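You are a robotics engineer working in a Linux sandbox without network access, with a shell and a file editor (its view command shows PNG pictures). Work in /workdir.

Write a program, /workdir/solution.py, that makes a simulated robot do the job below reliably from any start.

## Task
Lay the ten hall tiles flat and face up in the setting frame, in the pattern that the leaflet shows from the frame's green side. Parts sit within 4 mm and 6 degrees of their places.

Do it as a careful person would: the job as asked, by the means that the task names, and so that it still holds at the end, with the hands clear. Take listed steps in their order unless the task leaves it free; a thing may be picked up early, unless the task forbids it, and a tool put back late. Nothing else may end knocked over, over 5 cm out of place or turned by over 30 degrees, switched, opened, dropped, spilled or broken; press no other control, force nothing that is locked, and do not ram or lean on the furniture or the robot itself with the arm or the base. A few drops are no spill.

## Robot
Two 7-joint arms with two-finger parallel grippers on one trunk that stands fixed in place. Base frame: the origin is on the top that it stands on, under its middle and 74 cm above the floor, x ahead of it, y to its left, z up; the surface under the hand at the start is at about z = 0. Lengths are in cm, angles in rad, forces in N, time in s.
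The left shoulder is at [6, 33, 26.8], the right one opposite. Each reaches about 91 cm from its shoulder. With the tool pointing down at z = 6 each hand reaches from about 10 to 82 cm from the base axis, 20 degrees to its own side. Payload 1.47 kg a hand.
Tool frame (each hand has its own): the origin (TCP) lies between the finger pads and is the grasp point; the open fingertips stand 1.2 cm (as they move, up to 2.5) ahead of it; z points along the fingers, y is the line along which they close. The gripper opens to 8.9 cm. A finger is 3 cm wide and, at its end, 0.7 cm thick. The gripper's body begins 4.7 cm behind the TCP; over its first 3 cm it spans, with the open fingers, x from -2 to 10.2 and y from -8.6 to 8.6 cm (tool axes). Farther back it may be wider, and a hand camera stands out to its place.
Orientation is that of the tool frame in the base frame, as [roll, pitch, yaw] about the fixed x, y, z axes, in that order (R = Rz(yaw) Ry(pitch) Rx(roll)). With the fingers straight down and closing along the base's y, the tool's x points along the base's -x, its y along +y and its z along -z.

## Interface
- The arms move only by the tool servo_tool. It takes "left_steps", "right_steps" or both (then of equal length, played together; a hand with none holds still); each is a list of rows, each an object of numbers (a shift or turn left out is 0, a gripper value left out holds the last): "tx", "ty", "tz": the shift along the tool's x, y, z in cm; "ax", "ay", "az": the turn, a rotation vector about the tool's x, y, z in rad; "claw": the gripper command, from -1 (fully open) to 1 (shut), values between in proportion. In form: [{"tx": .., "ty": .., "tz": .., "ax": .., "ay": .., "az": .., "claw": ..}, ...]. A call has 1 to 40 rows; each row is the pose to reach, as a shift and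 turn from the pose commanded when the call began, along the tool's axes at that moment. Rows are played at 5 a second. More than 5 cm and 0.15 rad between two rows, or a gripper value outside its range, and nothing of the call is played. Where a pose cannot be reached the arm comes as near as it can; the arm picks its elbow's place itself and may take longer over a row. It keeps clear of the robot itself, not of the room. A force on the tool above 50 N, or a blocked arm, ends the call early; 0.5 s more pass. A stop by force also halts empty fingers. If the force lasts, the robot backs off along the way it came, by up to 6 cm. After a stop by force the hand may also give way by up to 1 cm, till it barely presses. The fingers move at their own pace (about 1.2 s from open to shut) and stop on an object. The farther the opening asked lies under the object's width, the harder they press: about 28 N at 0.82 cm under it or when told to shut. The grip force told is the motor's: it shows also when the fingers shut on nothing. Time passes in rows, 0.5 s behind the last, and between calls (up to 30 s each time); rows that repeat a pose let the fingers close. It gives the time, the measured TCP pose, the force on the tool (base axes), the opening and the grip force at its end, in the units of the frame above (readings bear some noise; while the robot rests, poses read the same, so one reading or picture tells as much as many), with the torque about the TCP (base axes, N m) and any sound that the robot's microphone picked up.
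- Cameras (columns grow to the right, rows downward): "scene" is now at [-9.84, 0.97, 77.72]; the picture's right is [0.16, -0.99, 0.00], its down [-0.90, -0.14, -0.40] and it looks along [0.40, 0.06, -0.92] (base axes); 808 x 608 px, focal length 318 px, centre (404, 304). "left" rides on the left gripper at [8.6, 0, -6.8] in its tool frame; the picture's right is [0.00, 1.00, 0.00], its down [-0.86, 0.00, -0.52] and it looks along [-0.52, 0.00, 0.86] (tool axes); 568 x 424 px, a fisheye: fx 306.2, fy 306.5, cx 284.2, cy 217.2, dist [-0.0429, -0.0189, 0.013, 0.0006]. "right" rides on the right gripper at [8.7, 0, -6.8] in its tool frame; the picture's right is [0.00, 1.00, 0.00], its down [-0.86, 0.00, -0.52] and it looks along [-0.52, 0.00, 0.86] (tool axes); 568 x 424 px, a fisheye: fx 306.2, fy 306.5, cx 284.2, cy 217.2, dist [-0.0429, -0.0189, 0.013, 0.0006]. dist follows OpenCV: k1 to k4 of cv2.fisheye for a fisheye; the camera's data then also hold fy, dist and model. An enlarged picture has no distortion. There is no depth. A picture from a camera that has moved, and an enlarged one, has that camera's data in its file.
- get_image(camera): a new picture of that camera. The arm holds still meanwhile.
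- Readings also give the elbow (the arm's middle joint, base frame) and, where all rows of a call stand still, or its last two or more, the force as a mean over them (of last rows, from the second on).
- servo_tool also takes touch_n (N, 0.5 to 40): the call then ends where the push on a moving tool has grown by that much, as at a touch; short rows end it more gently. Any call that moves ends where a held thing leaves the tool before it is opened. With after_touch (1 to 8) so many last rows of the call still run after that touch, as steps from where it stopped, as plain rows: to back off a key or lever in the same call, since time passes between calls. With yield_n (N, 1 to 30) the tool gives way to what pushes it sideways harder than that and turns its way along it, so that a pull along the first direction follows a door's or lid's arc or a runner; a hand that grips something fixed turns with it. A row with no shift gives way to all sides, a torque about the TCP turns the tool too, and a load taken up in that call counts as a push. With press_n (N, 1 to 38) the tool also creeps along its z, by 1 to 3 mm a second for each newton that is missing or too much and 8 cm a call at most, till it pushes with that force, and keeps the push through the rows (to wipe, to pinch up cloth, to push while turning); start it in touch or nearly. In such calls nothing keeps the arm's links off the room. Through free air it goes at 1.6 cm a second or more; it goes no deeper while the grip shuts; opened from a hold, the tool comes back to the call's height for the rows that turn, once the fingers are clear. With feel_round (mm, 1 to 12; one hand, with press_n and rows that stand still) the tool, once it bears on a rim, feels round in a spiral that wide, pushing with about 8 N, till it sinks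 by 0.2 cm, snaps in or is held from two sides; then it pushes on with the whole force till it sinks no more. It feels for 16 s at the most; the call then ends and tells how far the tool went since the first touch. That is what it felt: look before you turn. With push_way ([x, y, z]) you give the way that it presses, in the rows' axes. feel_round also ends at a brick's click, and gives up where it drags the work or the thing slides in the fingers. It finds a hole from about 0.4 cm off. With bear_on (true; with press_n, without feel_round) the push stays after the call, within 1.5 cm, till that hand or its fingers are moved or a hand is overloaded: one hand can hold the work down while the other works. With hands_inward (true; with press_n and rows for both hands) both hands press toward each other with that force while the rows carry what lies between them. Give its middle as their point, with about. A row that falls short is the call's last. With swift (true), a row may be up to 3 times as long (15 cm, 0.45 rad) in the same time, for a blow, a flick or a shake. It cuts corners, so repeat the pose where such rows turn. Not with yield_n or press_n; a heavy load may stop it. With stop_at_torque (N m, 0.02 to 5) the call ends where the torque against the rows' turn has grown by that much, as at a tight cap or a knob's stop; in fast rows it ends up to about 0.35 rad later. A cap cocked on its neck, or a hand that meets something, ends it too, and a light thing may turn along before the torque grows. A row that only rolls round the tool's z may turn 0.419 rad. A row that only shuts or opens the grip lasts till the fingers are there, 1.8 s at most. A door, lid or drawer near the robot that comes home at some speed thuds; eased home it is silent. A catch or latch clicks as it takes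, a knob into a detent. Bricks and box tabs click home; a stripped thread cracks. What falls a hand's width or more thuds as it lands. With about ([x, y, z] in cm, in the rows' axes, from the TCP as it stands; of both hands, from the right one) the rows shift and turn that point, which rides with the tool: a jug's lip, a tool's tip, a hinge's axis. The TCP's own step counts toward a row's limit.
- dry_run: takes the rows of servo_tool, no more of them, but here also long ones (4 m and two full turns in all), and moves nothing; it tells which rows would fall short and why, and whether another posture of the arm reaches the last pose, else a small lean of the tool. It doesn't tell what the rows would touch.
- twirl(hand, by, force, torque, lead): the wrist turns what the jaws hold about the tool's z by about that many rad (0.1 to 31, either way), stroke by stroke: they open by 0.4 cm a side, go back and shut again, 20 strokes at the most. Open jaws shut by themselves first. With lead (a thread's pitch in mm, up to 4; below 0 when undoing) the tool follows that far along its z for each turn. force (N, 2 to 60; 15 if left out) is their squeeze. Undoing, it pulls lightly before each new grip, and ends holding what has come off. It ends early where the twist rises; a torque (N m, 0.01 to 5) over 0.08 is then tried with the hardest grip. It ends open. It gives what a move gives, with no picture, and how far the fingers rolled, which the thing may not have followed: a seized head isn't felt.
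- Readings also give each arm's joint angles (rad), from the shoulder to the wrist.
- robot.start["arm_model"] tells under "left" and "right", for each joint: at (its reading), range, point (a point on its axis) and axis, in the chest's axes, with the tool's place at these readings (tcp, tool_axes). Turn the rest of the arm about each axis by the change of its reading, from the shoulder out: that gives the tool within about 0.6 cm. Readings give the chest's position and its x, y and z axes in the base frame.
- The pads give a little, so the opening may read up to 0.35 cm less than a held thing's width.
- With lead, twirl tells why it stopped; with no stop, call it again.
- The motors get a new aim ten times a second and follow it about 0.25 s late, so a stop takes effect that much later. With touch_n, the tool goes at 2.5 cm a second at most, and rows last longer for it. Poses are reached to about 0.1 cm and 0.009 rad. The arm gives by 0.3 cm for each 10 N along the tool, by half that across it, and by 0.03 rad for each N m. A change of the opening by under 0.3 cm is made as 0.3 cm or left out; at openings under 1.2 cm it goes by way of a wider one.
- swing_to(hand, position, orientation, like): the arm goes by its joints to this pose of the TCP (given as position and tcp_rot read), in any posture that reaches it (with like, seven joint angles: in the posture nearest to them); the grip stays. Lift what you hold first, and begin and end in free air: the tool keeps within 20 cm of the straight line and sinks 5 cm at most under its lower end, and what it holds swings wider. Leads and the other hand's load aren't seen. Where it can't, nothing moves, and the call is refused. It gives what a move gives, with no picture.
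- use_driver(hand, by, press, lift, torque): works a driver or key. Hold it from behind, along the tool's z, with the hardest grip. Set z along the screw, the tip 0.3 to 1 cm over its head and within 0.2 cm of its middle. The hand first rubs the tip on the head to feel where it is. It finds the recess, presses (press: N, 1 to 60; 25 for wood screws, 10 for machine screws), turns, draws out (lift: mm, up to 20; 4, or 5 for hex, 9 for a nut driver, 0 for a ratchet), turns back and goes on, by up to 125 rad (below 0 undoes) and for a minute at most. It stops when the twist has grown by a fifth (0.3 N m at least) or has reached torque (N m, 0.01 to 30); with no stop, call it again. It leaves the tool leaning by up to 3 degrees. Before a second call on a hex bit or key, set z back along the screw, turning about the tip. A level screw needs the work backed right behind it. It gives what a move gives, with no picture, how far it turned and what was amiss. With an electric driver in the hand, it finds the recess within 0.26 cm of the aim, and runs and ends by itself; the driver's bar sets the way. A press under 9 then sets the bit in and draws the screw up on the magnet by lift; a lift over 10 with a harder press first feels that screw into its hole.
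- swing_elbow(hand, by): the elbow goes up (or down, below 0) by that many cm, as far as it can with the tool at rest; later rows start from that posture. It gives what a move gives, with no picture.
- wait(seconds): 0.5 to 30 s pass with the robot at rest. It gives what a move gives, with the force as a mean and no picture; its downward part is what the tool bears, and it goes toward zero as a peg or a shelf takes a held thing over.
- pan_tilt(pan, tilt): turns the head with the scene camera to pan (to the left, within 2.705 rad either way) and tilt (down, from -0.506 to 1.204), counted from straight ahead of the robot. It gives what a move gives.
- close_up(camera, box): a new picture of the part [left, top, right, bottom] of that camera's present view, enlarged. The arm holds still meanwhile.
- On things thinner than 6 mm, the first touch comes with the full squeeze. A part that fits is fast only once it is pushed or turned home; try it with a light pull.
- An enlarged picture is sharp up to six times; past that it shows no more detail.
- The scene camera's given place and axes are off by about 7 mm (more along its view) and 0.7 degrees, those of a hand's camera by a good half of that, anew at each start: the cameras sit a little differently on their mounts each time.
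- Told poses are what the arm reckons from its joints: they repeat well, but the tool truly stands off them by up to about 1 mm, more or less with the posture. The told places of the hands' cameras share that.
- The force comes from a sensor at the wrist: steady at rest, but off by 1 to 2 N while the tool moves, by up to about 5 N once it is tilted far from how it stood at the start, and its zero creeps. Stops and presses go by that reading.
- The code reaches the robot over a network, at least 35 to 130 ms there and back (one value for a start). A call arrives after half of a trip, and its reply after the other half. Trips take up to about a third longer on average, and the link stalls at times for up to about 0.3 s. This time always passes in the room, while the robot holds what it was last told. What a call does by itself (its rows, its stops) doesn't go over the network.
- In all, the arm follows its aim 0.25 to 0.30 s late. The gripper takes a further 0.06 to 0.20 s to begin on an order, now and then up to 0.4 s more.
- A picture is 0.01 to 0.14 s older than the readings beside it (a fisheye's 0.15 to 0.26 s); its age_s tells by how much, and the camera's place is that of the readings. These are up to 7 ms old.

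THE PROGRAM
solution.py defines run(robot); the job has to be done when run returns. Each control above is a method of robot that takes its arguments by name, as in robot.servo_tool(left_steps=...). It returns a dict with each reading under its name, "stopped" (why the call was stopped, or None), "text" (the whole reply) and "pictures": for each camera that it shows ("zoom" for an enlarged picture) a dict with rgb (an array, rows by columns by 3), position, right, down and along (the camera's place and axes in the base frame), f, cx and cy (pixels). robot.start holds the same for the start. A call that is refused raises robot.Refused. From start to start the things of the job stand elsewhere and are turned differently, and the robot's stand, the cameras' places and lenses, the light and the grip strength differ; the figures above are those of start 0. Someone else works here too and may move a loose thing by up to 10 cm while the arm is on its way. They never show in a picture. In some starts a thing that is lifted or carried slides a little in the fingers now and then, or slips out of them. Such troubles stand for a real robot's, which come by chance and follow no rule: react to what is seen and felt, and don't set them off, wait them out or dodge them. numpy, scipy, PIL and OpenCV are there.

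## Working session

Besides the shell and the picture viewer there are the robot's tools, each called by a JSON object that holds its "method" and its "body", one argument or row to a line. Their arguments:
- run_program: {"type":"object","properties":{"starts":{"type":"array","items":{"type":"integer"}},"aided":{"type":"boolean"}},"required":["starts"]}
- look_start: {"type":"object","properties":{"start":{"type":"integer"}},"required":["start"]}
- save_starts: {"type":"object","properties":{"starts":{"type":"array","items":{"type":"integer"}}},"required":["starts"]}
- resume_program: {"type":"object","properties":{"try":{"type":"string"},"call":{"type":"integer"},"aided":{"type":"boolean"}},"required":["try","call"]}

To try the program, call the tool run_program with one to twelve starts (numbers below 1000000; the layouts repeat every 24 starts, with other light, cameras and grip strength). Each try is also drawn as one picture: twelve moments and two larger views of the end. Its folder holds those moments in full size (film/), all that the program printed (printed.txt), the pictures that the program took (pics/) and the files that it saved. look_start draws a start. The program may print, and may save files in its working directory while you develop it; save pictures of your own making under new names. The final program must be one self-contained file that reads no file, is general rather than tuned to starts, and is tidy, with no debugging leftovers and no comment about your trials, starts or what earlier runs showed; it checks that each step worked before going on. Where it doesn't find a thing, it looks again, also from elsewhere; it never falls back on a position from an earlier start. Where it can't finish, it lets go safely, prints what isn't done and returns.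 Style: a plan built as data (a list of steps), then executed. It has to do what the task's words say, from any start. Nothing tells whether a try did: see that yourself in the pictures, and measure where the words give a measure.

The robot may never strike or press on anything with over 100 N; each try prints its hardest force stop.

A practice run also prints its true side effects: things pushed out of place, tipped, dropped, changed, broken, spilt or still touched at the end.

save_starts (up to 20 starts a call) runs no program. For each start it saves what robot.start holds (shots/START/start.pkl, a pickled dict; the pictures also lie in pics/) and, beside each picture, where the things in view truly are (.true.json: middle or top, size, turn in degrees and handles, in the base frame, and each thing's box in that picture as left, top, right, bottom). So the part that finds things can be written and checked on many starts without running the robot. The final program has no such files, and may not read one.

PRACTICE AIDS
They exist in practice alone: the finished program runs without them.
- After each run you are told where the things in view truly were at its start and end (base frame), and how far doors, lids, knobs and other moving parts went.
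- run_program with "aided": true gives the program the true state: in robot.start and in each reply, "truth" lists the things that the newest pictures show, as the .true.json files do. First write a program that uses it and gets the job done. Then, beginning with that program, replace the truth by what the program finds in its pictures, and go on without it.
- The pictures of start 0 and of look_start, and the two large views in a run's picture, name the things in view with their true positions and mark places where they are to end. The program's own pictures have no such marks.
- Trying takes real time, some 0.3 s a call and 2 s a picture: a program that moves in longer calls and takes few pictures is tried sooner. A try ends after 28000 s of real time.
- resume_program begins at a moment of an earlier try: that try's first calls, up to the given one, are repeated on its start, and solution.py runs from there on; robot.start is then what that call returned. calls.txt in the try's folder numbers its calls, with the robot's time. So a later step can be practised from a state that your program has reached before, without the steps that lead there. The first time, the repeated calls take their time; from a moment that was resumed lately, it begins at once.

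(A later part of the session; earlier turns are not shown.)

View /workdir/dev/grid0.png

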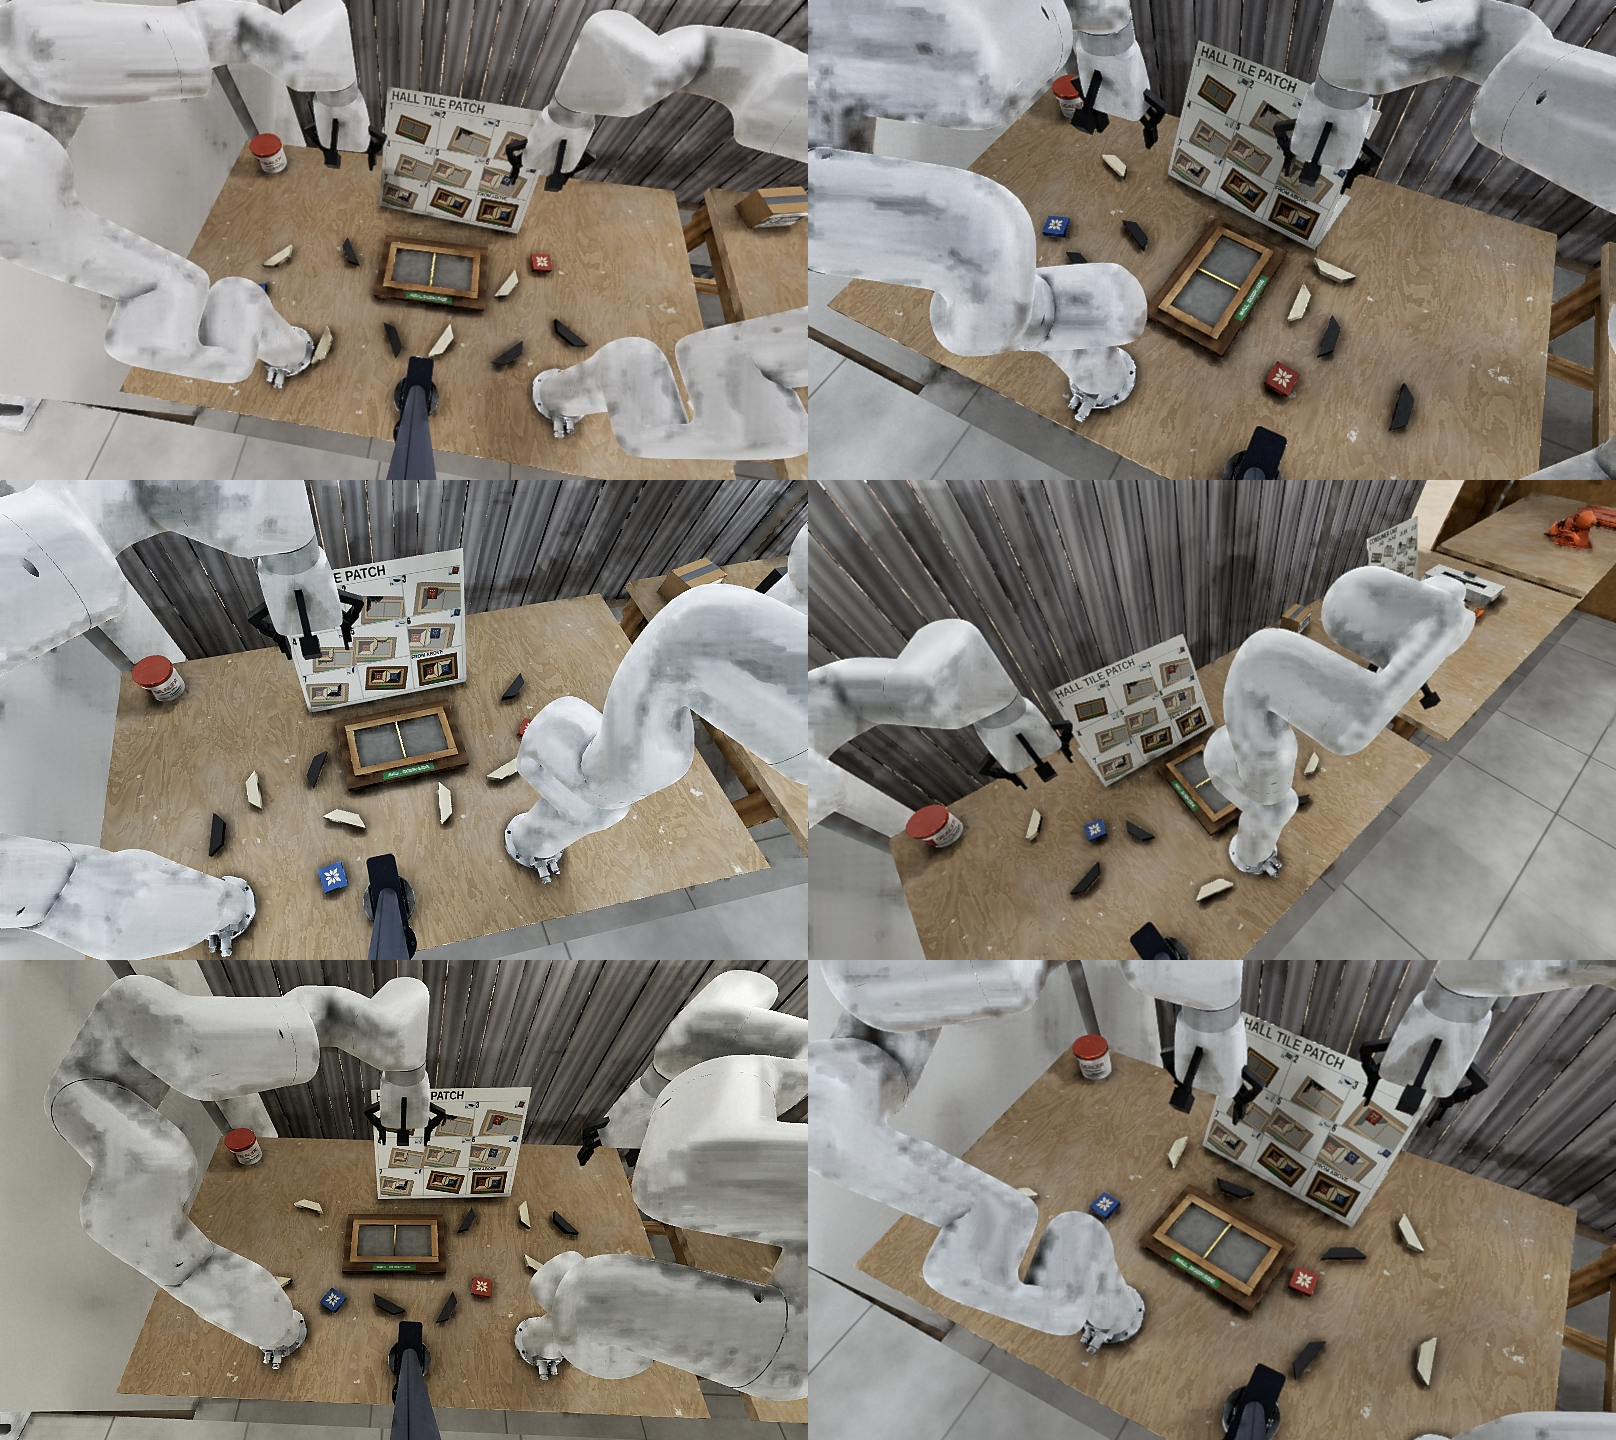

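View /workdir/dev/grid1.png

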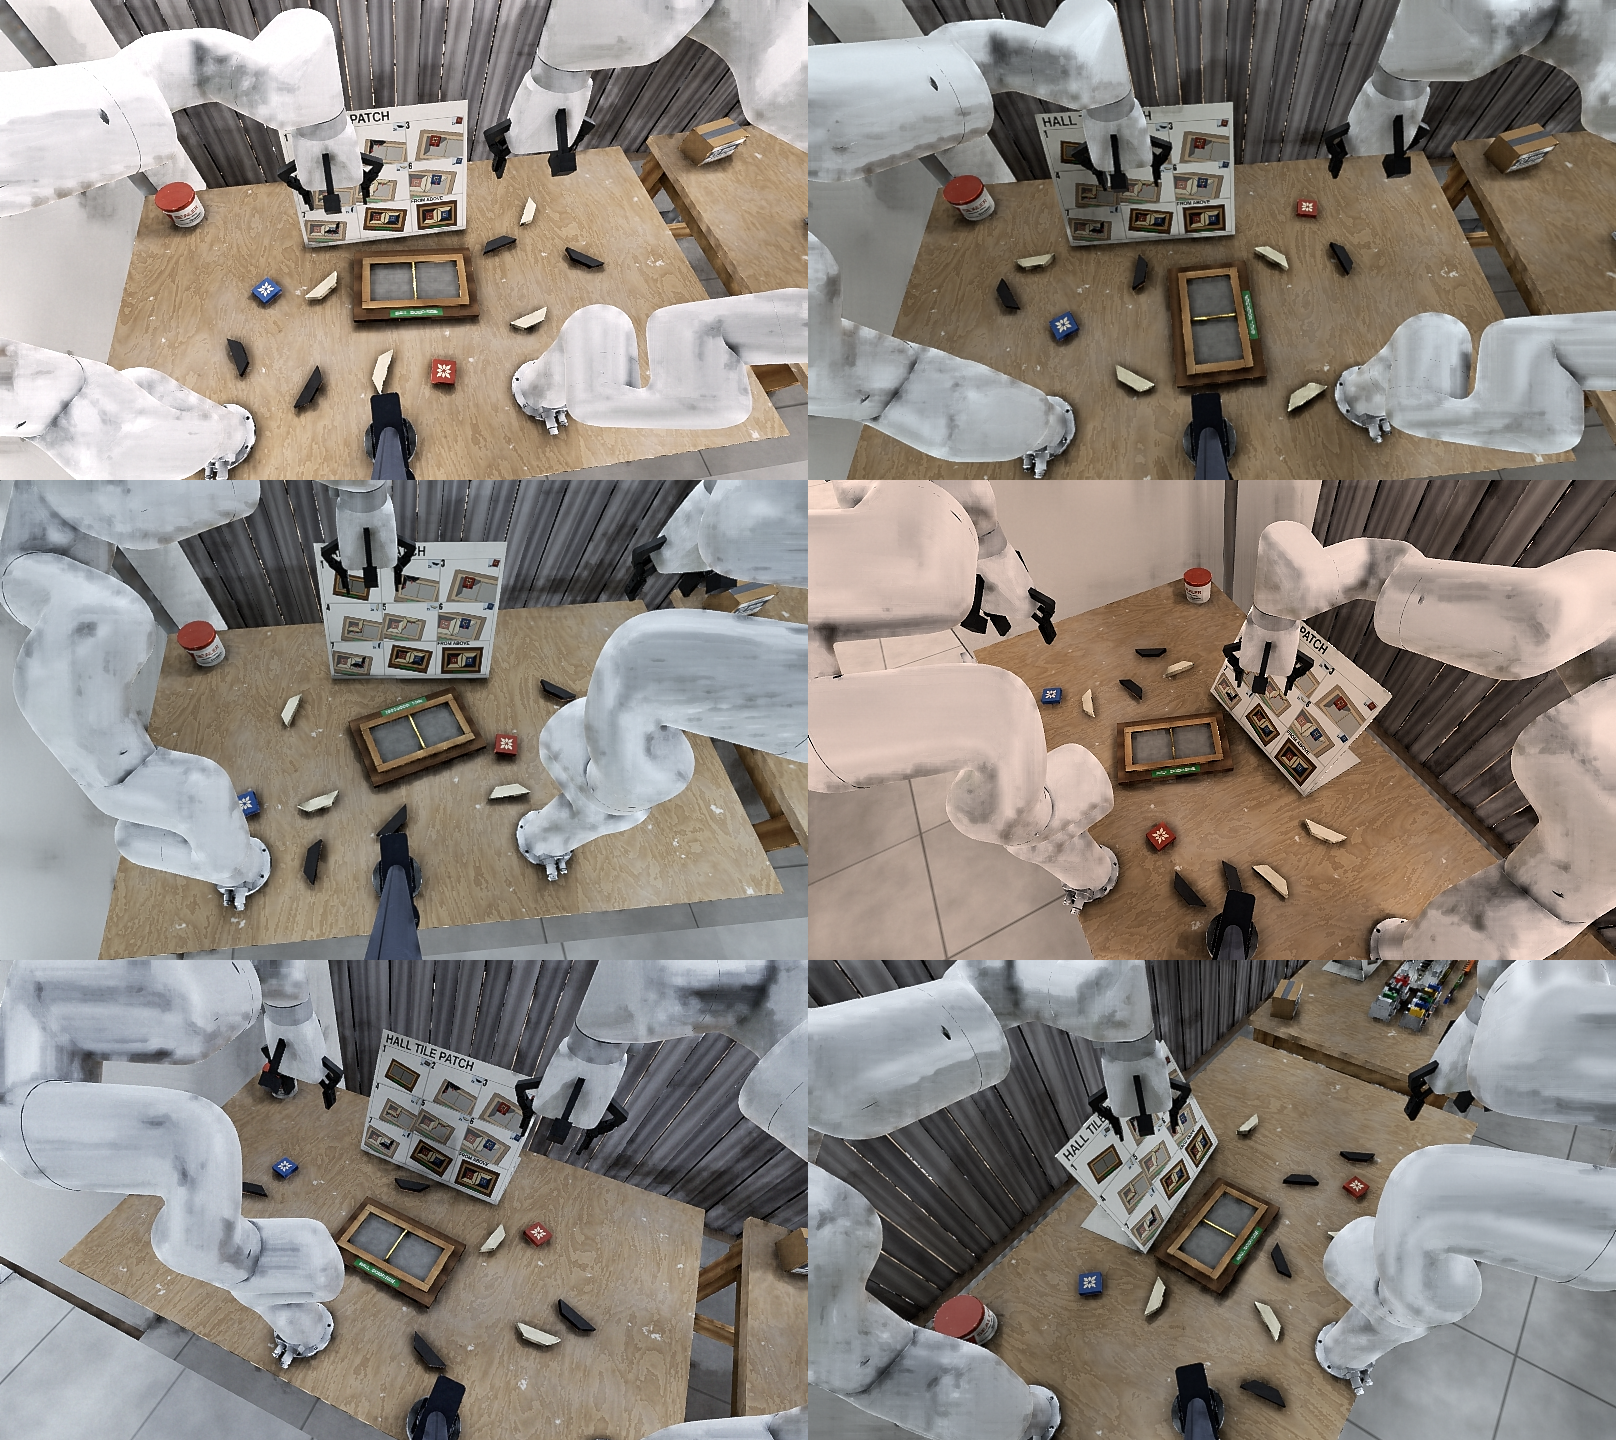

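View /workdir/dev/grid2.png

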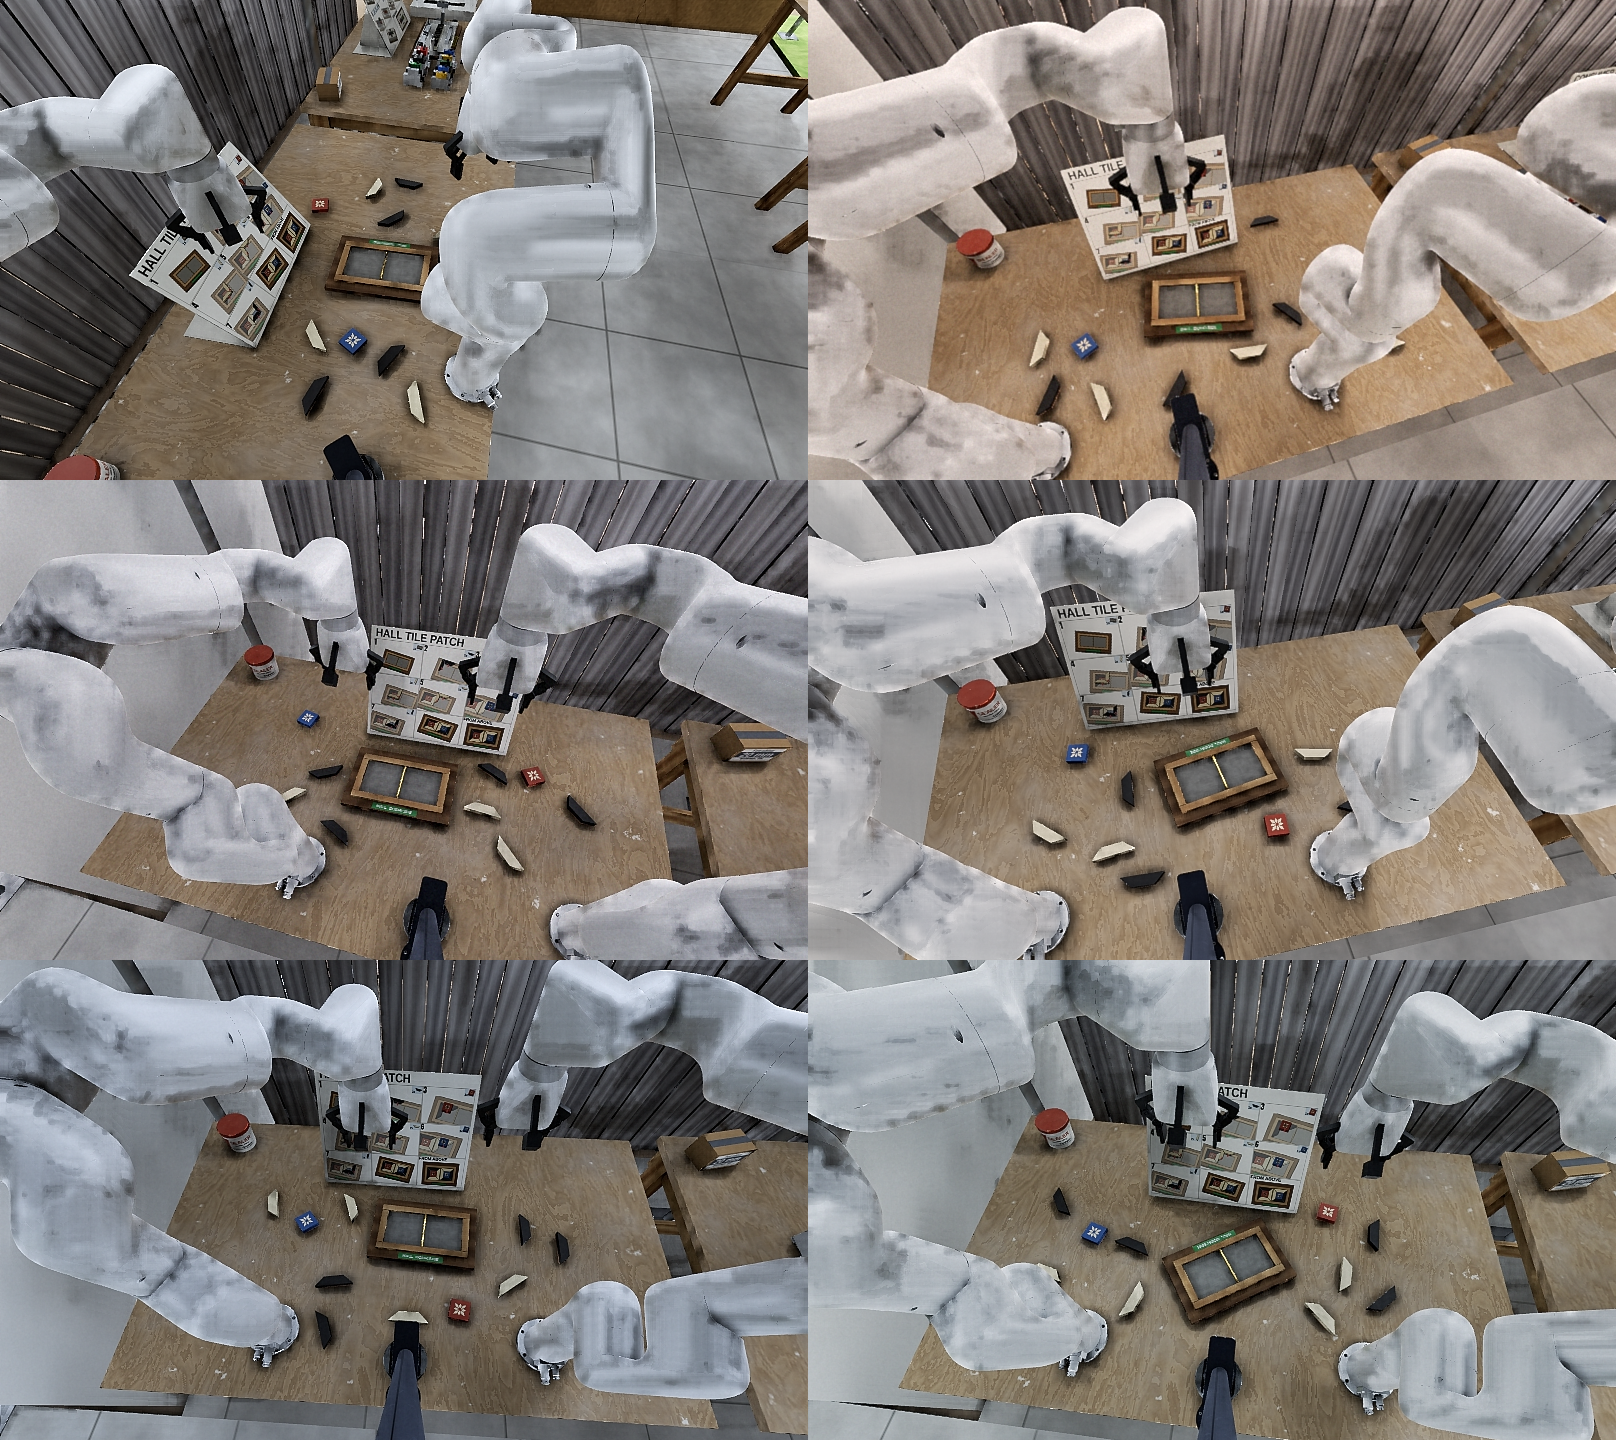

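View /workdir/dev/grid3.png

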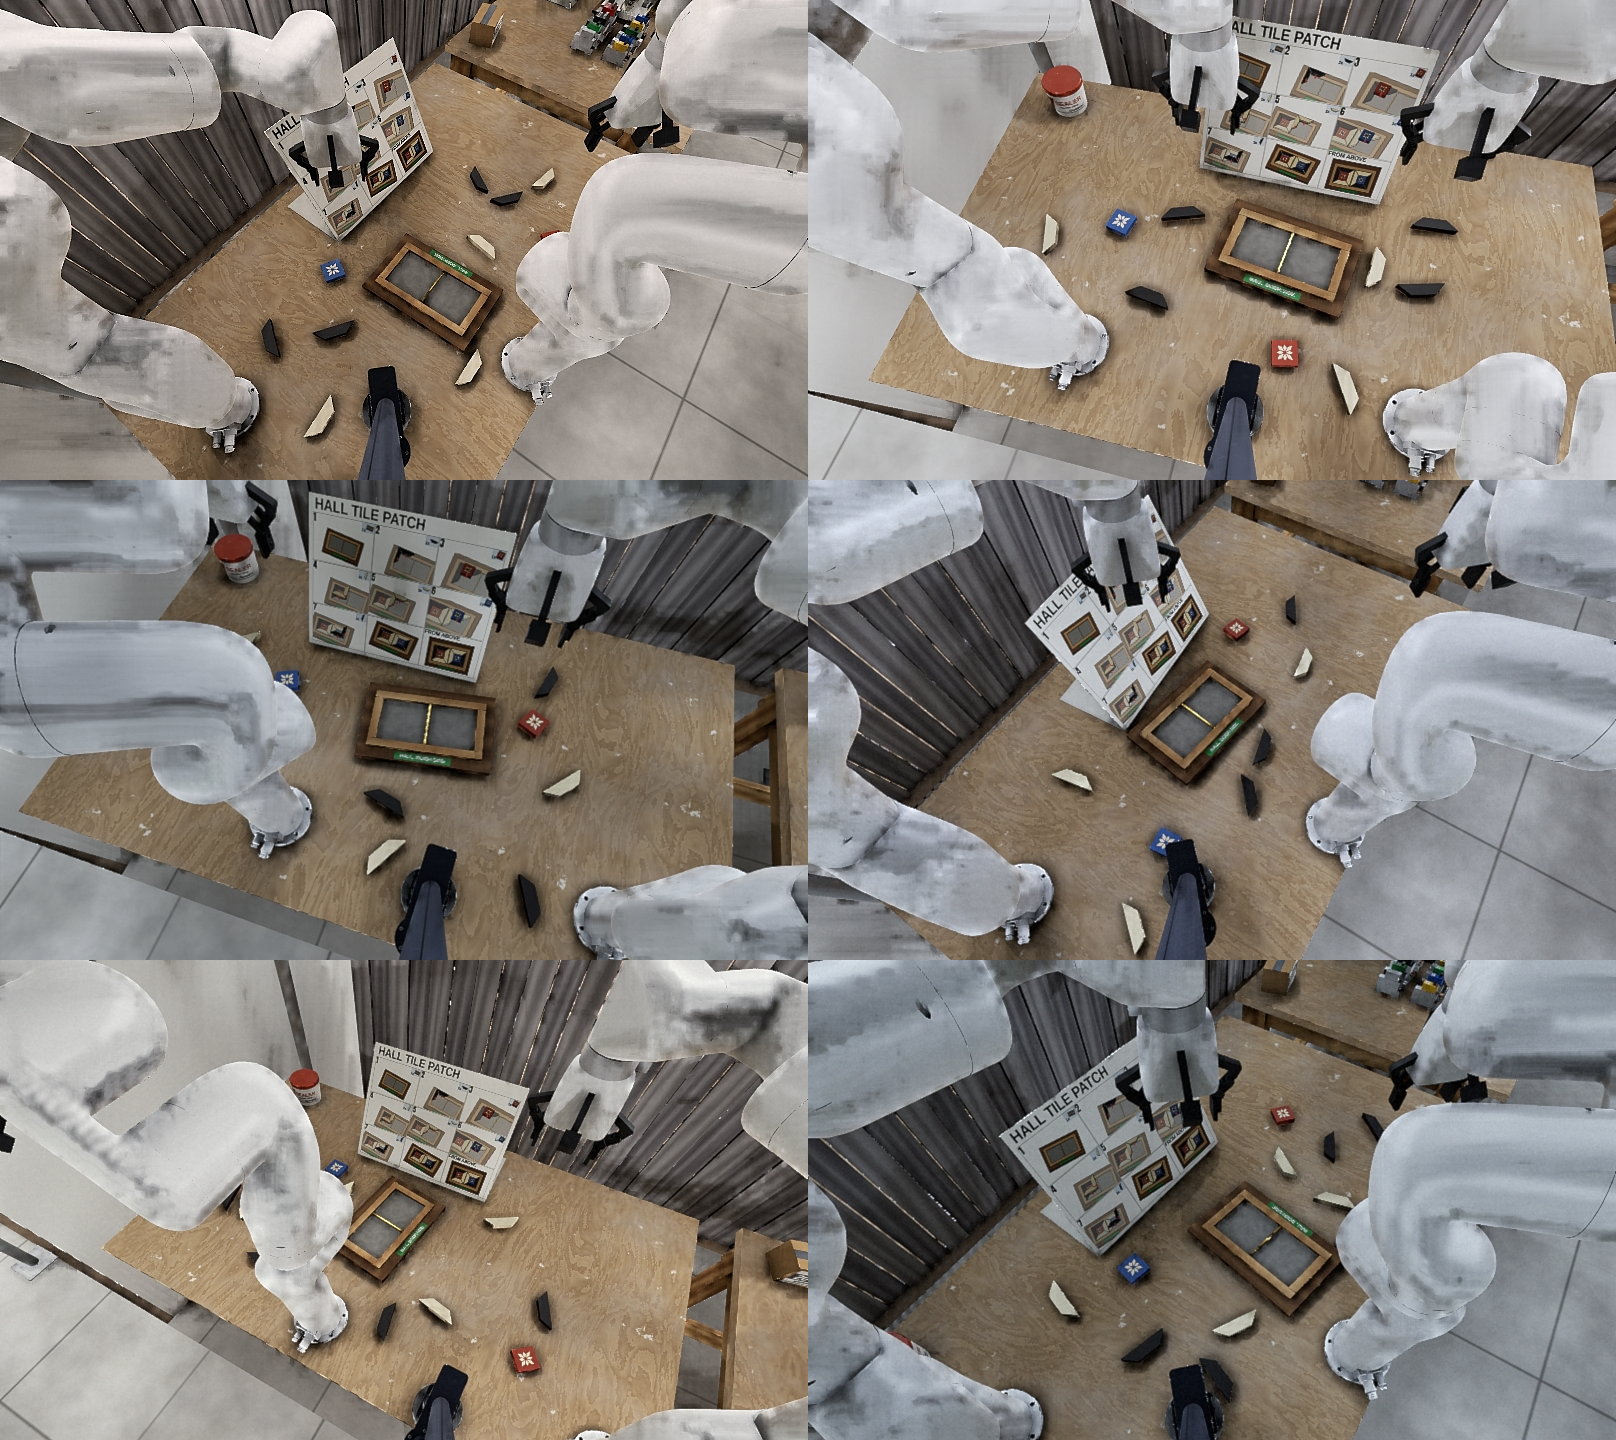

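```bash
cd /workdir; cat > solution.py <<'E'
import numpy as np, pickle
from scipy.spatial.transform import Rotation as Rot
def pose(r,h): return np.array(r[h+'_position']), Rot.from_euler('xyz',r[h+'_tcp_rot']).as_matrix()
def down(yaw): return Rot.from_euler('xyz',[np.pi,0,yaw]).as_matrix()
def go(robot,r,h,p,R,claw=None):
    p0,R0=pose(r,h)
    d=R0.T@(np.array(p)-p0); w=Rot.from_matrix(R0.T@R).as_rotvec()
    n=int(max(np.linalg.norm(d)/3,np.linalg.norm(w)/0.12))+1
    rows=[]
    for i in range(1,n+1):
        a=d*i/n;b=w*i/n
        row=dict(tx=a[0],ty=a[1],tz=a[2],ax=b[0],ay=b[1],az=b[2])
        if claw is not None: row['claw']=claw
        rows.append({k:float(v) for k,v in row.items()})
    return robot.servo_tool(**{h+'_steps':rows})
def run(robot):
    r=robot.start
    print([m for m in dir(robot) if not m.startswith('_')])
    print(r.keys()); print(r.get('truth'))
    r=go(robot,r,'right',[35,-35,30],down(np.pi))
    print(r['text'], r.keys(), r['pictures'].keys())
    r=go(robot,r,'left',[35,35,30],down(np.pi))
    z=robot.close_up(camera='scene',box=[375,85,550,240]); print(z['text'],z.keys(),{k:v for k,v in z['pictures']['zoom'].items() if k!='rgb'},z['pictures']['zoom']['rgb'].shape)
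    z=robot.close_up(camera='scene',box=[365,225,500,320])
    r=go(robot,r,'right',[36,-3,22],Rot.from_euler('y',-0.6).as_matrix()@down(np.pi))
    z=robot.get_image(camera='right'); print(z['text'])
    z=robot.close_up(camera='right',box=[100,20,460,290]); print(z['text'],{k:v for k,v in z['pictures']['zoom'].items() if k!='rgb'},z['pictures']['zoom']['rgb'].shape)
    r=go(robot,r,'right',[34,0,14],down(np.pi))
    z=robot.get_image(camera='right')
    z=robot.close_up(camera='right',box=[100,20,460,290])
    r=go(robot,r,'right',[33,-20,8],down(np.pi))
    z=robot.get_image(camera='right')
    z=robot.close_up(camera='right',box=[184,80,384,230])
    print(robot.dry_run(right_steps=[dict(tx=20,ty=20,tz=3)]))
    print(robot.dry_run(right_steps=[dict(tx=20,ty=20,tz=3,az=3)]))
    print(robot.dry_run(right_steps=[dict(tx=-80,ty=20,tz=3,az=3)]))
E
```

```text
(no output)
```

{"method": "run_program", "body": {
  "starts": [0],
  "aided": true
}}

```text
start 0: the program ran to its end; ended at 11 s after 16 calls; force stops 0; side effects: none; picture: runs/004_start0/film.png
truly, at the start (base frame, cm): tile setting frame middle [33.8, 0.6, 1.3], turned -89.0 degrees; red flower tile middle [41.4, -28.7, 0.8], turned -85.0 degrees; black mitred tile middle [13.2, 7.5, 0.8], turned -152.0 degrees; black mitred tile middle [21.2, -35.3, 0.8], turned 54.0 degrees; cream mitred tile middle [32.6, -20.1, 0.8], turned 150.0 degrees; cream mitred tile middle [31.0, 43.2, 0.8], turned 141.0 degrees; blue flower tile middle [19.6, 45.9, 0.8], turned -165.0 degrees; cream mitred tile middle [8.6, 24.3, 0.8], turned 173.0 degrees; cream mitred tile middle [14.2, -4.8, 0.8], turned 154.0 degrees; black mitred tile middle [36.0, 24.3, 0.8], turned 32.0 degrees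; black mitred tile middle [13.7, -21.2, 0.8], turned 132.0 degrees; hall tile leaflet middle [62.0, -2.2, 13.3], turned -95.0 degrees; tile sealer tub middle [66.0, 57.0, 3.8], turned -76.0 degrees
truly, at the end (base frame, cm): tile setting frame middle [33.8, 0.6, 1.3], turned -89.0 degrees; red flower tile middle [41.4, -28.7, 0.8], turned -85.0 degrees; black mitred tile middle [13.2, 7.5, 0.8], turned -152.0 degrees; black mitred tile middle [21.2, -35.3, 0.8], turned 54.0 degrees; cream mitred tile middle [32.6, -20.1, 0.8], turned 150.0 degrees; cream mitred tile middle [31.0, 43.2, 0.8], turned 141.0 degrees; blue flower tile middle [19.6, 45.9, 0.8], turned -165.0 degrees; cream mitred tile middle [8.6, 24.3, 0.8], turned 173.0 degrees; cream mitred tile middle [14.2, -4.8, 0.8], turned 154.0 degrees; black mitred tile middle [36.0, 24.3, 0.8], turned 32.0 degrees; black mitred tile middle [13.7, -21.2, 0.8], turned 132.0 degrees; hall tile leaflet middle [62.0, -2.2, 13.3], turned -95.0 degrees
'size': [9.8, 2.5, 1.6], 'yaw': 154.0, 'tilt': 0, 'foot_top_z': [0.0, 1.6]}, {'name': 'black mitred tile', 'centre': [36.0, 24.3, 0.8], 'size': [9.8, 2.5, 1.6], 'yaw': 32.0, 'tilt': 0, 'foot_top_z': [0.0, 1.6]}, {'name': 'black mitred tile', 'centre': [13.7, -21.2, 0.8], 'size': [9.8, 2.5, 1.6], 'yaw': 132.0, 'tilt': 0, 'foot_top_z': [0.0, 1.6]}, {'name': 'hall tile leaflet', 'centre': [62.0, -2.2, 13.3], 'size': [42.0, 19.3, 26.5], 'yaw': -95.0, 'tilt': 0, 'foot_top_z': [0.0, 26.5]}], 'pictures': {}}
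{'stopped': None, 'text': 'right hand would fall short: row 1 (row 1: the arm is stretched; short by 39.8 cm and 1.431 rad; no clear posture reaches the last pose from here)', 'right hand would fall short': 'row 1 (row 1: the arm is stretched; short by 39.8 cm and 1.431 rad; no clear posture reaches the last pose from here)', 'truth': [{'name': 'tile setting frame', 'centre': [33.8, 0.6, 1.3], 'size': [29.0, 19.0, 2.6], 'yaw': -89.0, 'tilt': 0, 'foot_top_z': [0.0, 2.6]}, {'name': 'red flower tile', 'centre': [41.4, -28.7, 0.8], 'size': [5.0, 5.0, 1.6], 'yaw': -85.0, 'tilt': 0, 'foot_top_z': [0.0, 1.6]}, {'name': 'black mitred tile', 'centre': [13.2, 7.5, 0.8], 'size': [9.8, 2.5, 1.6], 'yaw': -152.0, 'tilt': 0, 'foot_top_z': [0.0, 1.6]}, {'name': 'black mitred tile', 'centre': [21.2, -35.3, 0.8], 'size': [9.8, 2.5, 1.6], 'yaw': 54.0, 'tilt': 0, 'foot_top_z': [0.0, 1.6]}, {'name': 'cream mitred tile', 'centre': [32.6, -20.1, 0.8], 'size': [9.8, 2.5, 1.6], 'yaw': 150.0, 'tilt': 0, 'foot_top_z': [0.0, 1.6]}, {'name': 'cream mitred tile', 'centre': [31.0, 43.2, 0.8], 'size': [9.8, 2.5, 1.6], 'yaw': 141.0, 'tilt': 0, 'foot_top_z': [0.0, 1.6]}, {'name': 'blue flower tile', 'centre': [19.6, 45.9, 0.8], 'size': [5.0, 5.0, 1.6], 'yaw': -165.0, 'tilt': 0, 'foot_top_z': [0.0, 1.6]}, {'name': 'cream mitred tile', 'centre': [8.6, 24.3, 0.8], 'size': [9.8, 2.5, 1.6], 'yaw': 173.0, 'tilt': 0, 'foot_top_z': [0.0, 1.6]}, {'name': 'cream mitred tile', 'centre': [14.2, -4.8, 0.8], 'size': [9.8, 2.5, 1.6], 'yaw': 154.0, 'tilt': 0, 'foot_top_z': [0.0, 1.6]}, {'name': 'black mitred tile', 'centre': [36.0, 24.3, 0.8], 'size': [9.8, 2.5, 1.6], 'yaw': 32.0, 'tilt': 0, 'foot_top_z': [0.0, 1.6]}, {'name': 'black mitred tile', 'centre': [13.7, -21.2, 0.8], 'size': [9.8, 2.5, 1.6], 'yaw': 132.0, 'tilt':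 0, 'foot_top_z': [0.0, 1.6]}, {'name': 'hall tile leaflet', 'centre': [62.0, -2.2, 13.3], 'size': [42.0, 19.3, 26.5], 'yaw': -95.0, 'tilt': 0, 'foot_top_z': [0.0, 26.5]}], 'pictures': {}}
```

```bash
cd /workdir; ls -R runs/004_start0; cat runs/004_start0/calls.txt | cut -c1-200; cut -c1-900 runs/004_start0/printed.txt
```

```text
runs/004_start0:
calls.txt
film
film.png
pics
printed.txt
solution.py

runs/004_start0/film:
00_0s.png
01_0s.png
02_0s.png
03_7s.png
04_7s.png
05_7s.png
06_7s.png
07_7s.png
08_7s.png
09_11s.png
10_11s.png
11_11s.png

runs/004_start0/pics:
000_left.json
000_left.png
000_right.json
000_right.png
000_scene.json
000_scene.png
003_zoom.json
003_zoom.png
004_zoom.json
004_zoom.png
007_right.json
007_right.png
008_zoom.json
008_zoom.png
010_right.json
010_right.png
011_zoom.json
011_zoom.png
013_right.json
013_right.png
014_zoom.json
014_zoom.png
1 2.0 s servo_tool
2 3.8 s servo_tool
3 3.9 s close_up
4 3.9 s close_up
5 6.9 s servo_tool
6 6.9 s get_image
7 7.0 s close_up
8 8.6 s servo_tool
9 8.7 s get_image
10 8.7 s close_up
11 10.9 s servo_tool
12 10.9 s get_image
13 11.0 s close_up
14 11.1 s dry_run
15 11.1 s dry_run
16 11.1 s dry_run
['Refused', 'start']
dict_keys(['stopped', 'text', 'clock', 'left_position', 'left_tcp_rot', 'left_contact_force', 'left_ft_torque', 'left_width', 'left_finger_force', 'left_joint angles', 'left_elbow', 'right_position', 'right_tcp_rot', 'right_contact_force', 'right_ft_torque', 'right_width', 'right_finger_force', 'right_joint angles', 'right_elbow', 'chest position', 'chest axes', 'head pan, tilt', 'truth', 'pictures', 'arm_model'])
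[{'name': 'tile setting frame', 'centre': [33.8, 0.6, 1.3], 'size': [29.0, 19.0, 2.6], 'yaw': -89.0, 'tilt': 0, 'foot_top_z': [0.0, 2.6]}, {'name': 'red flower tile', 'centre': [41.4, -28.7, 0.8], 'size': [5.0, 5.0, 1.6], 'yaw': -85.0, 'tilt': 0, 'foot_top_z': [0.0, 1.6]}, {'name': 'black mitred tile', 'centre': [13.2, 7.5, 0.8], 'size': [9.8, 2.5, 1.6], 'yaw': -152.0, 'tilt': 0, 'foot_top_z': [0.0, 1.6]}, {'name': 'black mitred tile', 'centre': [21.2, -35.3, 0.8], 'size': [9.8, 2.5, 1.6], 'yaw': 54.0, 'tilt': 0, 'foot_top_z': [0.0, 1.6]}, {'name': 'cream mitred tile', 'centre': [32.6, -20.1, 0.8], 'size': [9.8, 2.5, 1.6], 'yaw': 150.0, 'tilt': 0, 'foot_top_z': [0.0, 1.6]}, {'name': 'cream mitred tile', 'centre': [31.0, 43.2, 0.8], 'size': [9.8, 2.5, 1.6], 'yaw': 141.0, 'tilt': 0, 'foot_top_z': [0.0, 1.6]}, {'name': 'blue flower tile', 'centre': [19.6, 45.9, 0.8], 'size': [5.0, 5.0, 1.6]
clock: 2.0
left_position: [46.14, 22.5, 24.33]
left_tcp_rot: [-3.141, 0.002, 3.142]
left_contact_force: [0.0, 0.1, -0.1]
left_ft_torque: [-0.01, 0.01, 0.0]
left_width: 8.88
left_finger_force: 0.0
left_joint angles: [1.426, -0.414, -1.037, 2.187, -0.38, 1.199, -2.569]
left_elbow: [9.08, 42.9, 54.69]
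right_position: [34.91, -35.0, 29.99]
right_tcp_rot: [3.14, 0.003, -3.142]
right_contact_force: [-0.1, 0.2, -0.1]
right_ft_torque: [-0.04, -0.02, 0.01]
right_width: 8.88
right_finger_force: 0.0
right_joint angles: [1.168, -1.079, -0.74, 2.351, -0.644, 1.696, -2.478]
right_elbow: [-0.21, -56.5, 44.09]
right joints allow a turn about the tool's z of: [6.283, -1.396]
chest position: [-0.0, -0.01, 26.81]
chest axes: [[1.0, -0.0001, 0.0], [0.0001, 1.0, 0.0], [0.0, 0.0, 1.0]]
head pan, tilt: [0.157, 1.157] dict_keys(['stopped', 'text', 'clock', 'left_position', 'left_tcp_rot', 'left_contact_force', 'left_ft_torque', 'left_width', 'left_finger_force', 'left_joint angles', 'left_elbow', 'right_position', 'right_tcp_rot', 'right_contact_force', 'right_ft_torque', 'right_width', 'right_finger_force', 'right_joint angles', 'right_elbow', "right joints allow a turn about the tool's z of", 'chest position', 'chest axes', 'head pan, tilt', 'truth', 'pictures']) dict_keys([])
3.92 times; it has an f, cx and cy of its own dict_keys(['stopped', 'text', '3.92 times; it has an f, cx and cy of its own', 'truth', 'pictures']) {'position': array([-9.84,  0.98, 77.72]), 'right': array([ 0.1567, -0.9877,  0.    ]), 'down': array([-0.9041, -0.1434, -0.4025]), 'along': array([ 0.3975,  0.0631, -0.9154]), 'f': 1246.6, 'cx': 174.5, 'cy': 859.0, 'age_s': 0.092} (608, 808, 3)
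taken
1.07 times; it has an f, cx and cy of its own {'position': array([25.09, -2.99, 22.78]), 'right': array([-1.8e-03,  1.0e+00, -4.0e-04]), 'down': array([0.4163, 0.0011, 0.9093]), 'along': array([ 0.9093,  0.0014, -0.4163]), 'f': 328.3, 'cx': 293.6, 'cy': 394.1, 'age_s': 0.23} (568, 568, 3)
{'stopped': None, 'text': 'every row is in reach', 'every row is in reach': '', 'truth': [{'name': 'tile setting frame', 'centre': [33.8, 0.6, 1.3], 'size': [29.0, 19.0, 2.6], 'yaw': -89.0, 'tilt': 0, 'foot_top_z': [0.0, 2.6]}, {'name': 'red flower tile', 'centre': [41.4, -28.7, 0.8], 'size': [5.0, 5.0, 1.6], 'yaw': -85.0, 'tilt': 0, 'foot_top_z': [0.0, 1.6]}, {'name': 'black mitred tile', 'centre': [13.2, 7.5, 0.8], 'size': [9.8, 2.5, 1.6], 'yaw': -152.0, 'tilt': 0, 'foot_top_z': [0.0, 1.6]}, {'name': 'black mitred tile', 'centre': [21.2, -35.3, 0.8], 'size': [9.8, 2.5, 1.6], 'yaw': 54.0, 'tilt': 0, 'foot_top_z': [0.0, 1.6]}, {'name': 'cream mitred tile', 'centre': [32.6, -20.1, 0.8], 'size': [9.8, 2.5, 1.6], 'yaw': 150.0, 'tilt': 0, 'foot_top_z': [0.0, 1.6]}, {'name': 'cream mitred tile', 'centre': [31.0, 43.2, 0.8], 'size': [9.8, 2.5, 1.6], 'yaw': 141.0, 'tilt': 0, 'foot_top_z': [0.0,
{'stopped': None, 'text': 'every row is in reach', 'every row is in reach': '', 'truth': [{'name': 'tile setting frame', 'centre': [33.8, 0.6, 1.3], 'size': [29.0, 19.0, 2.6], 'yaw': -89.0, 'tilt': 0, 'foot_top_z': [0.0, 2.6]}, {'name': 'red flower tile', 'centre': [41.4, -28.7, 0.8], 'size': [5.0, 5.0, 1.6], 'yaw': -85.0, 'tilt': 0, 'foot_top_z': [0.0, 1.6]}, {'name': 'black mitred tile', 'centre': [13.2, 7.5, 0.8], 'size': [9.8, 2.5, 1.6], 'yaw': -152.0, 'tilt': 0, 'foot_top_z': [0.0, 1.6]}, {'name': 'black mitred tile', 'centre': [21.2, -35.3, 0.8], 'size': [9.8, 2.5, 1.6], 'yaw': 54.0, 'tilt':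 0, 'foot_top_z': [0.0, 1.6]}, {'name': 'cream mitred tile', 'centre': [32.6, -20.1, 0.8], 'size': [9.8, 2.5, 1.6], 'yaw': 150.0, 'tilt': 0, 'foot_top_z': [0.0, 1.6]}, {'name': 'cream mitred tile', 'centre': [31.0, 43.2, 0.8], 'size': [9.8, 2.5, 1.6], 'yaw': 141.0, 'tilt': 0, 'foot_top_z': [0.0,
{'stopped': None, 'text': 'right hand would fall short: row 1 (row 1: the arm is stretched; short by 39.8 cm and 1.431 rad; no clear posture reaches the last pose from here)', 'right hand would fall short': 'row 1 (row 1: the arm is stretched; short by 39.8 cm and 1.431 rad; no clear posture reaches the last pose from here)', 'truth': [{'name': 'tile setting frame', 'centre': [33.8, 0.6, 1.3], 'size': [29.0, 19.0, 2.6], 'yaw': -89.0, 'tilt': 0, 'foot_top_z': [0.0, 2.6]}, {'name': 'red flower tile', 'centre': [41.4, -28.7, 0.8], 'size': [5.0, 5.0, 1.6], 'yaw': -85.0, 'tilt': 0, 'foot_top_z': [0.0, 1.6]}, {'name': 'black mitred tile', 'centre': [13.2, 7.5, 0.8], 'size': [9.8, 2.5, 1.6], 'yaw': -152.0, 'tilt': 0, 'foot_top_z': [0.0, 1.6]}, {'name': 'black mitred tile', 'centre': [21.2, -35.3, 0.8], 'size': [9.8, 2.5, 1.6], 'yaw': 54.0, 'tilt': 0, 'foot_top_z': [0.0, 1.6]}, {'name': 'cream m
```

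View /workdir/runs/004_start0/film.png

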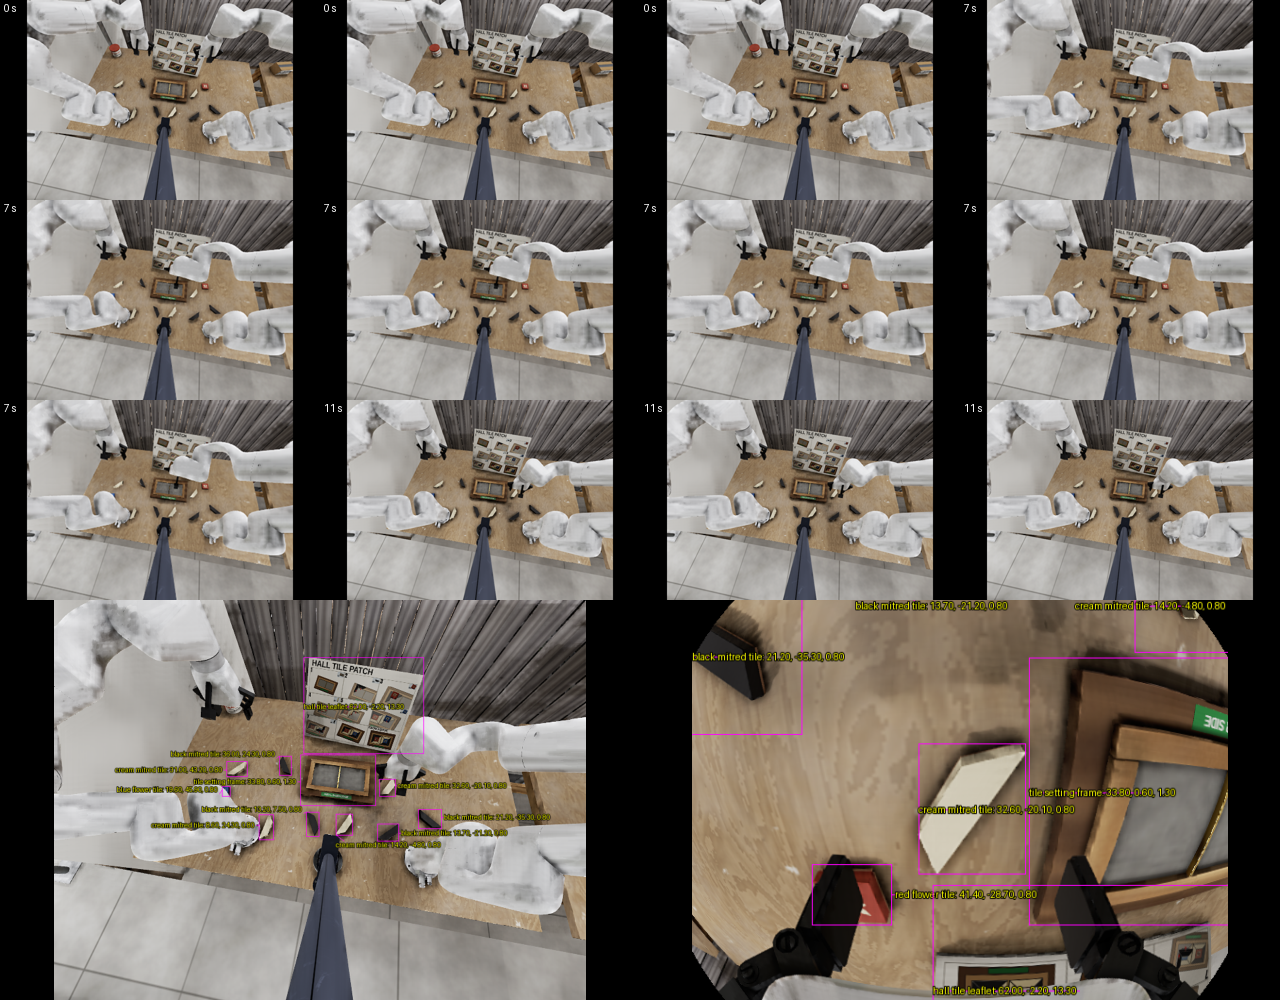

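View /workdir/runs/004_start0/pics/003_zoom.png

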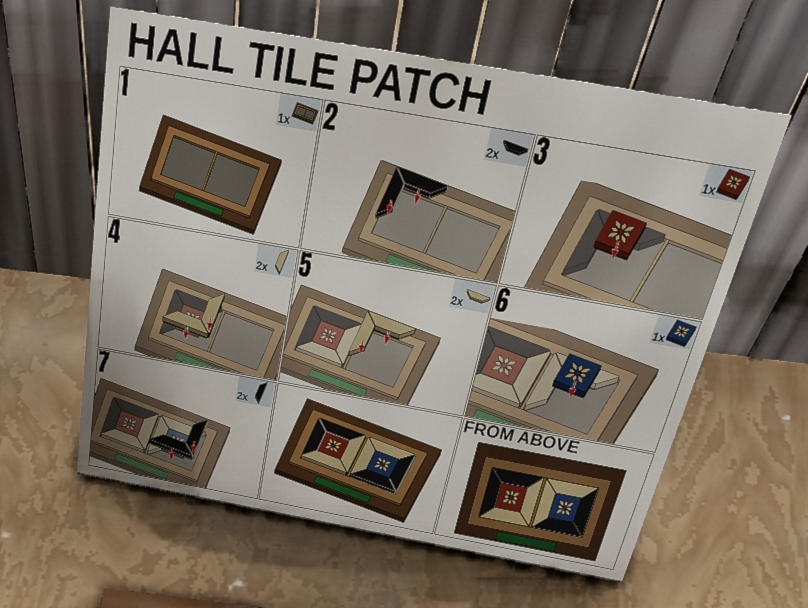

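View /workdir/runs/004_start0/pics/004_zoom.png

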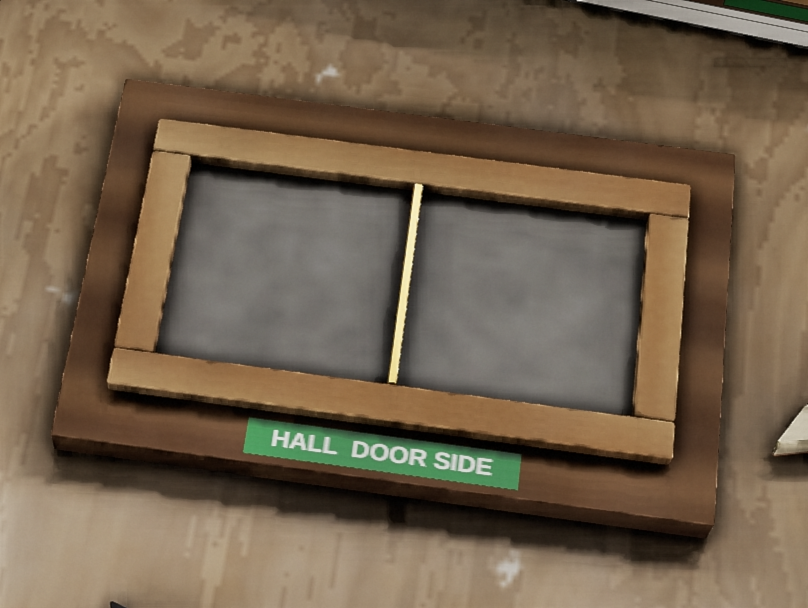

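```bash
cd /workdir; python3 -c "
import cv2,numpy as np
d='runs/004_start0/pics/'
a=[cv2.imread(d+n+'.png') for n in ['007_right','010_right','013_right']]
b=[cv2.imread(d+n+'.png') for n in ['008_zoom','011_zoom','014_zoom']]
print([x.shape for x in b])
b=[cv2.resize(x,(568,568)) for x in b]
cv2.imwrite('dev/v.png',np.vstack([np.hstack(a),np.hstack(b)]))
"; cat runs/004_start0/pics/01[14]_zoom.json
```

```text
[(568, 568, 3), (568, 568, 3), (568, 568, 3)]
{"position": [25.41, -0.02, 20.76], "right": [-0.0009, 1.0, 0.004], "down": [0.8524, -0.0014, 0.5229], "along": [0.5229, 0.0039, -0.8524], "f": 328.3, "cx": 293.6, "cy": 394.1, "age_s": 0.206}{"position": [24.18, -19.99, 14.78], "right": [-0.0021, 1.0, -0.0008], "down": [0.8558, 0.0022, 0.5173], "along": [0.5173, 0.0004, -0.8558], "f": 764.0, "cx": 284.5, "cy": 461.7, "age_s": 0.21}
```

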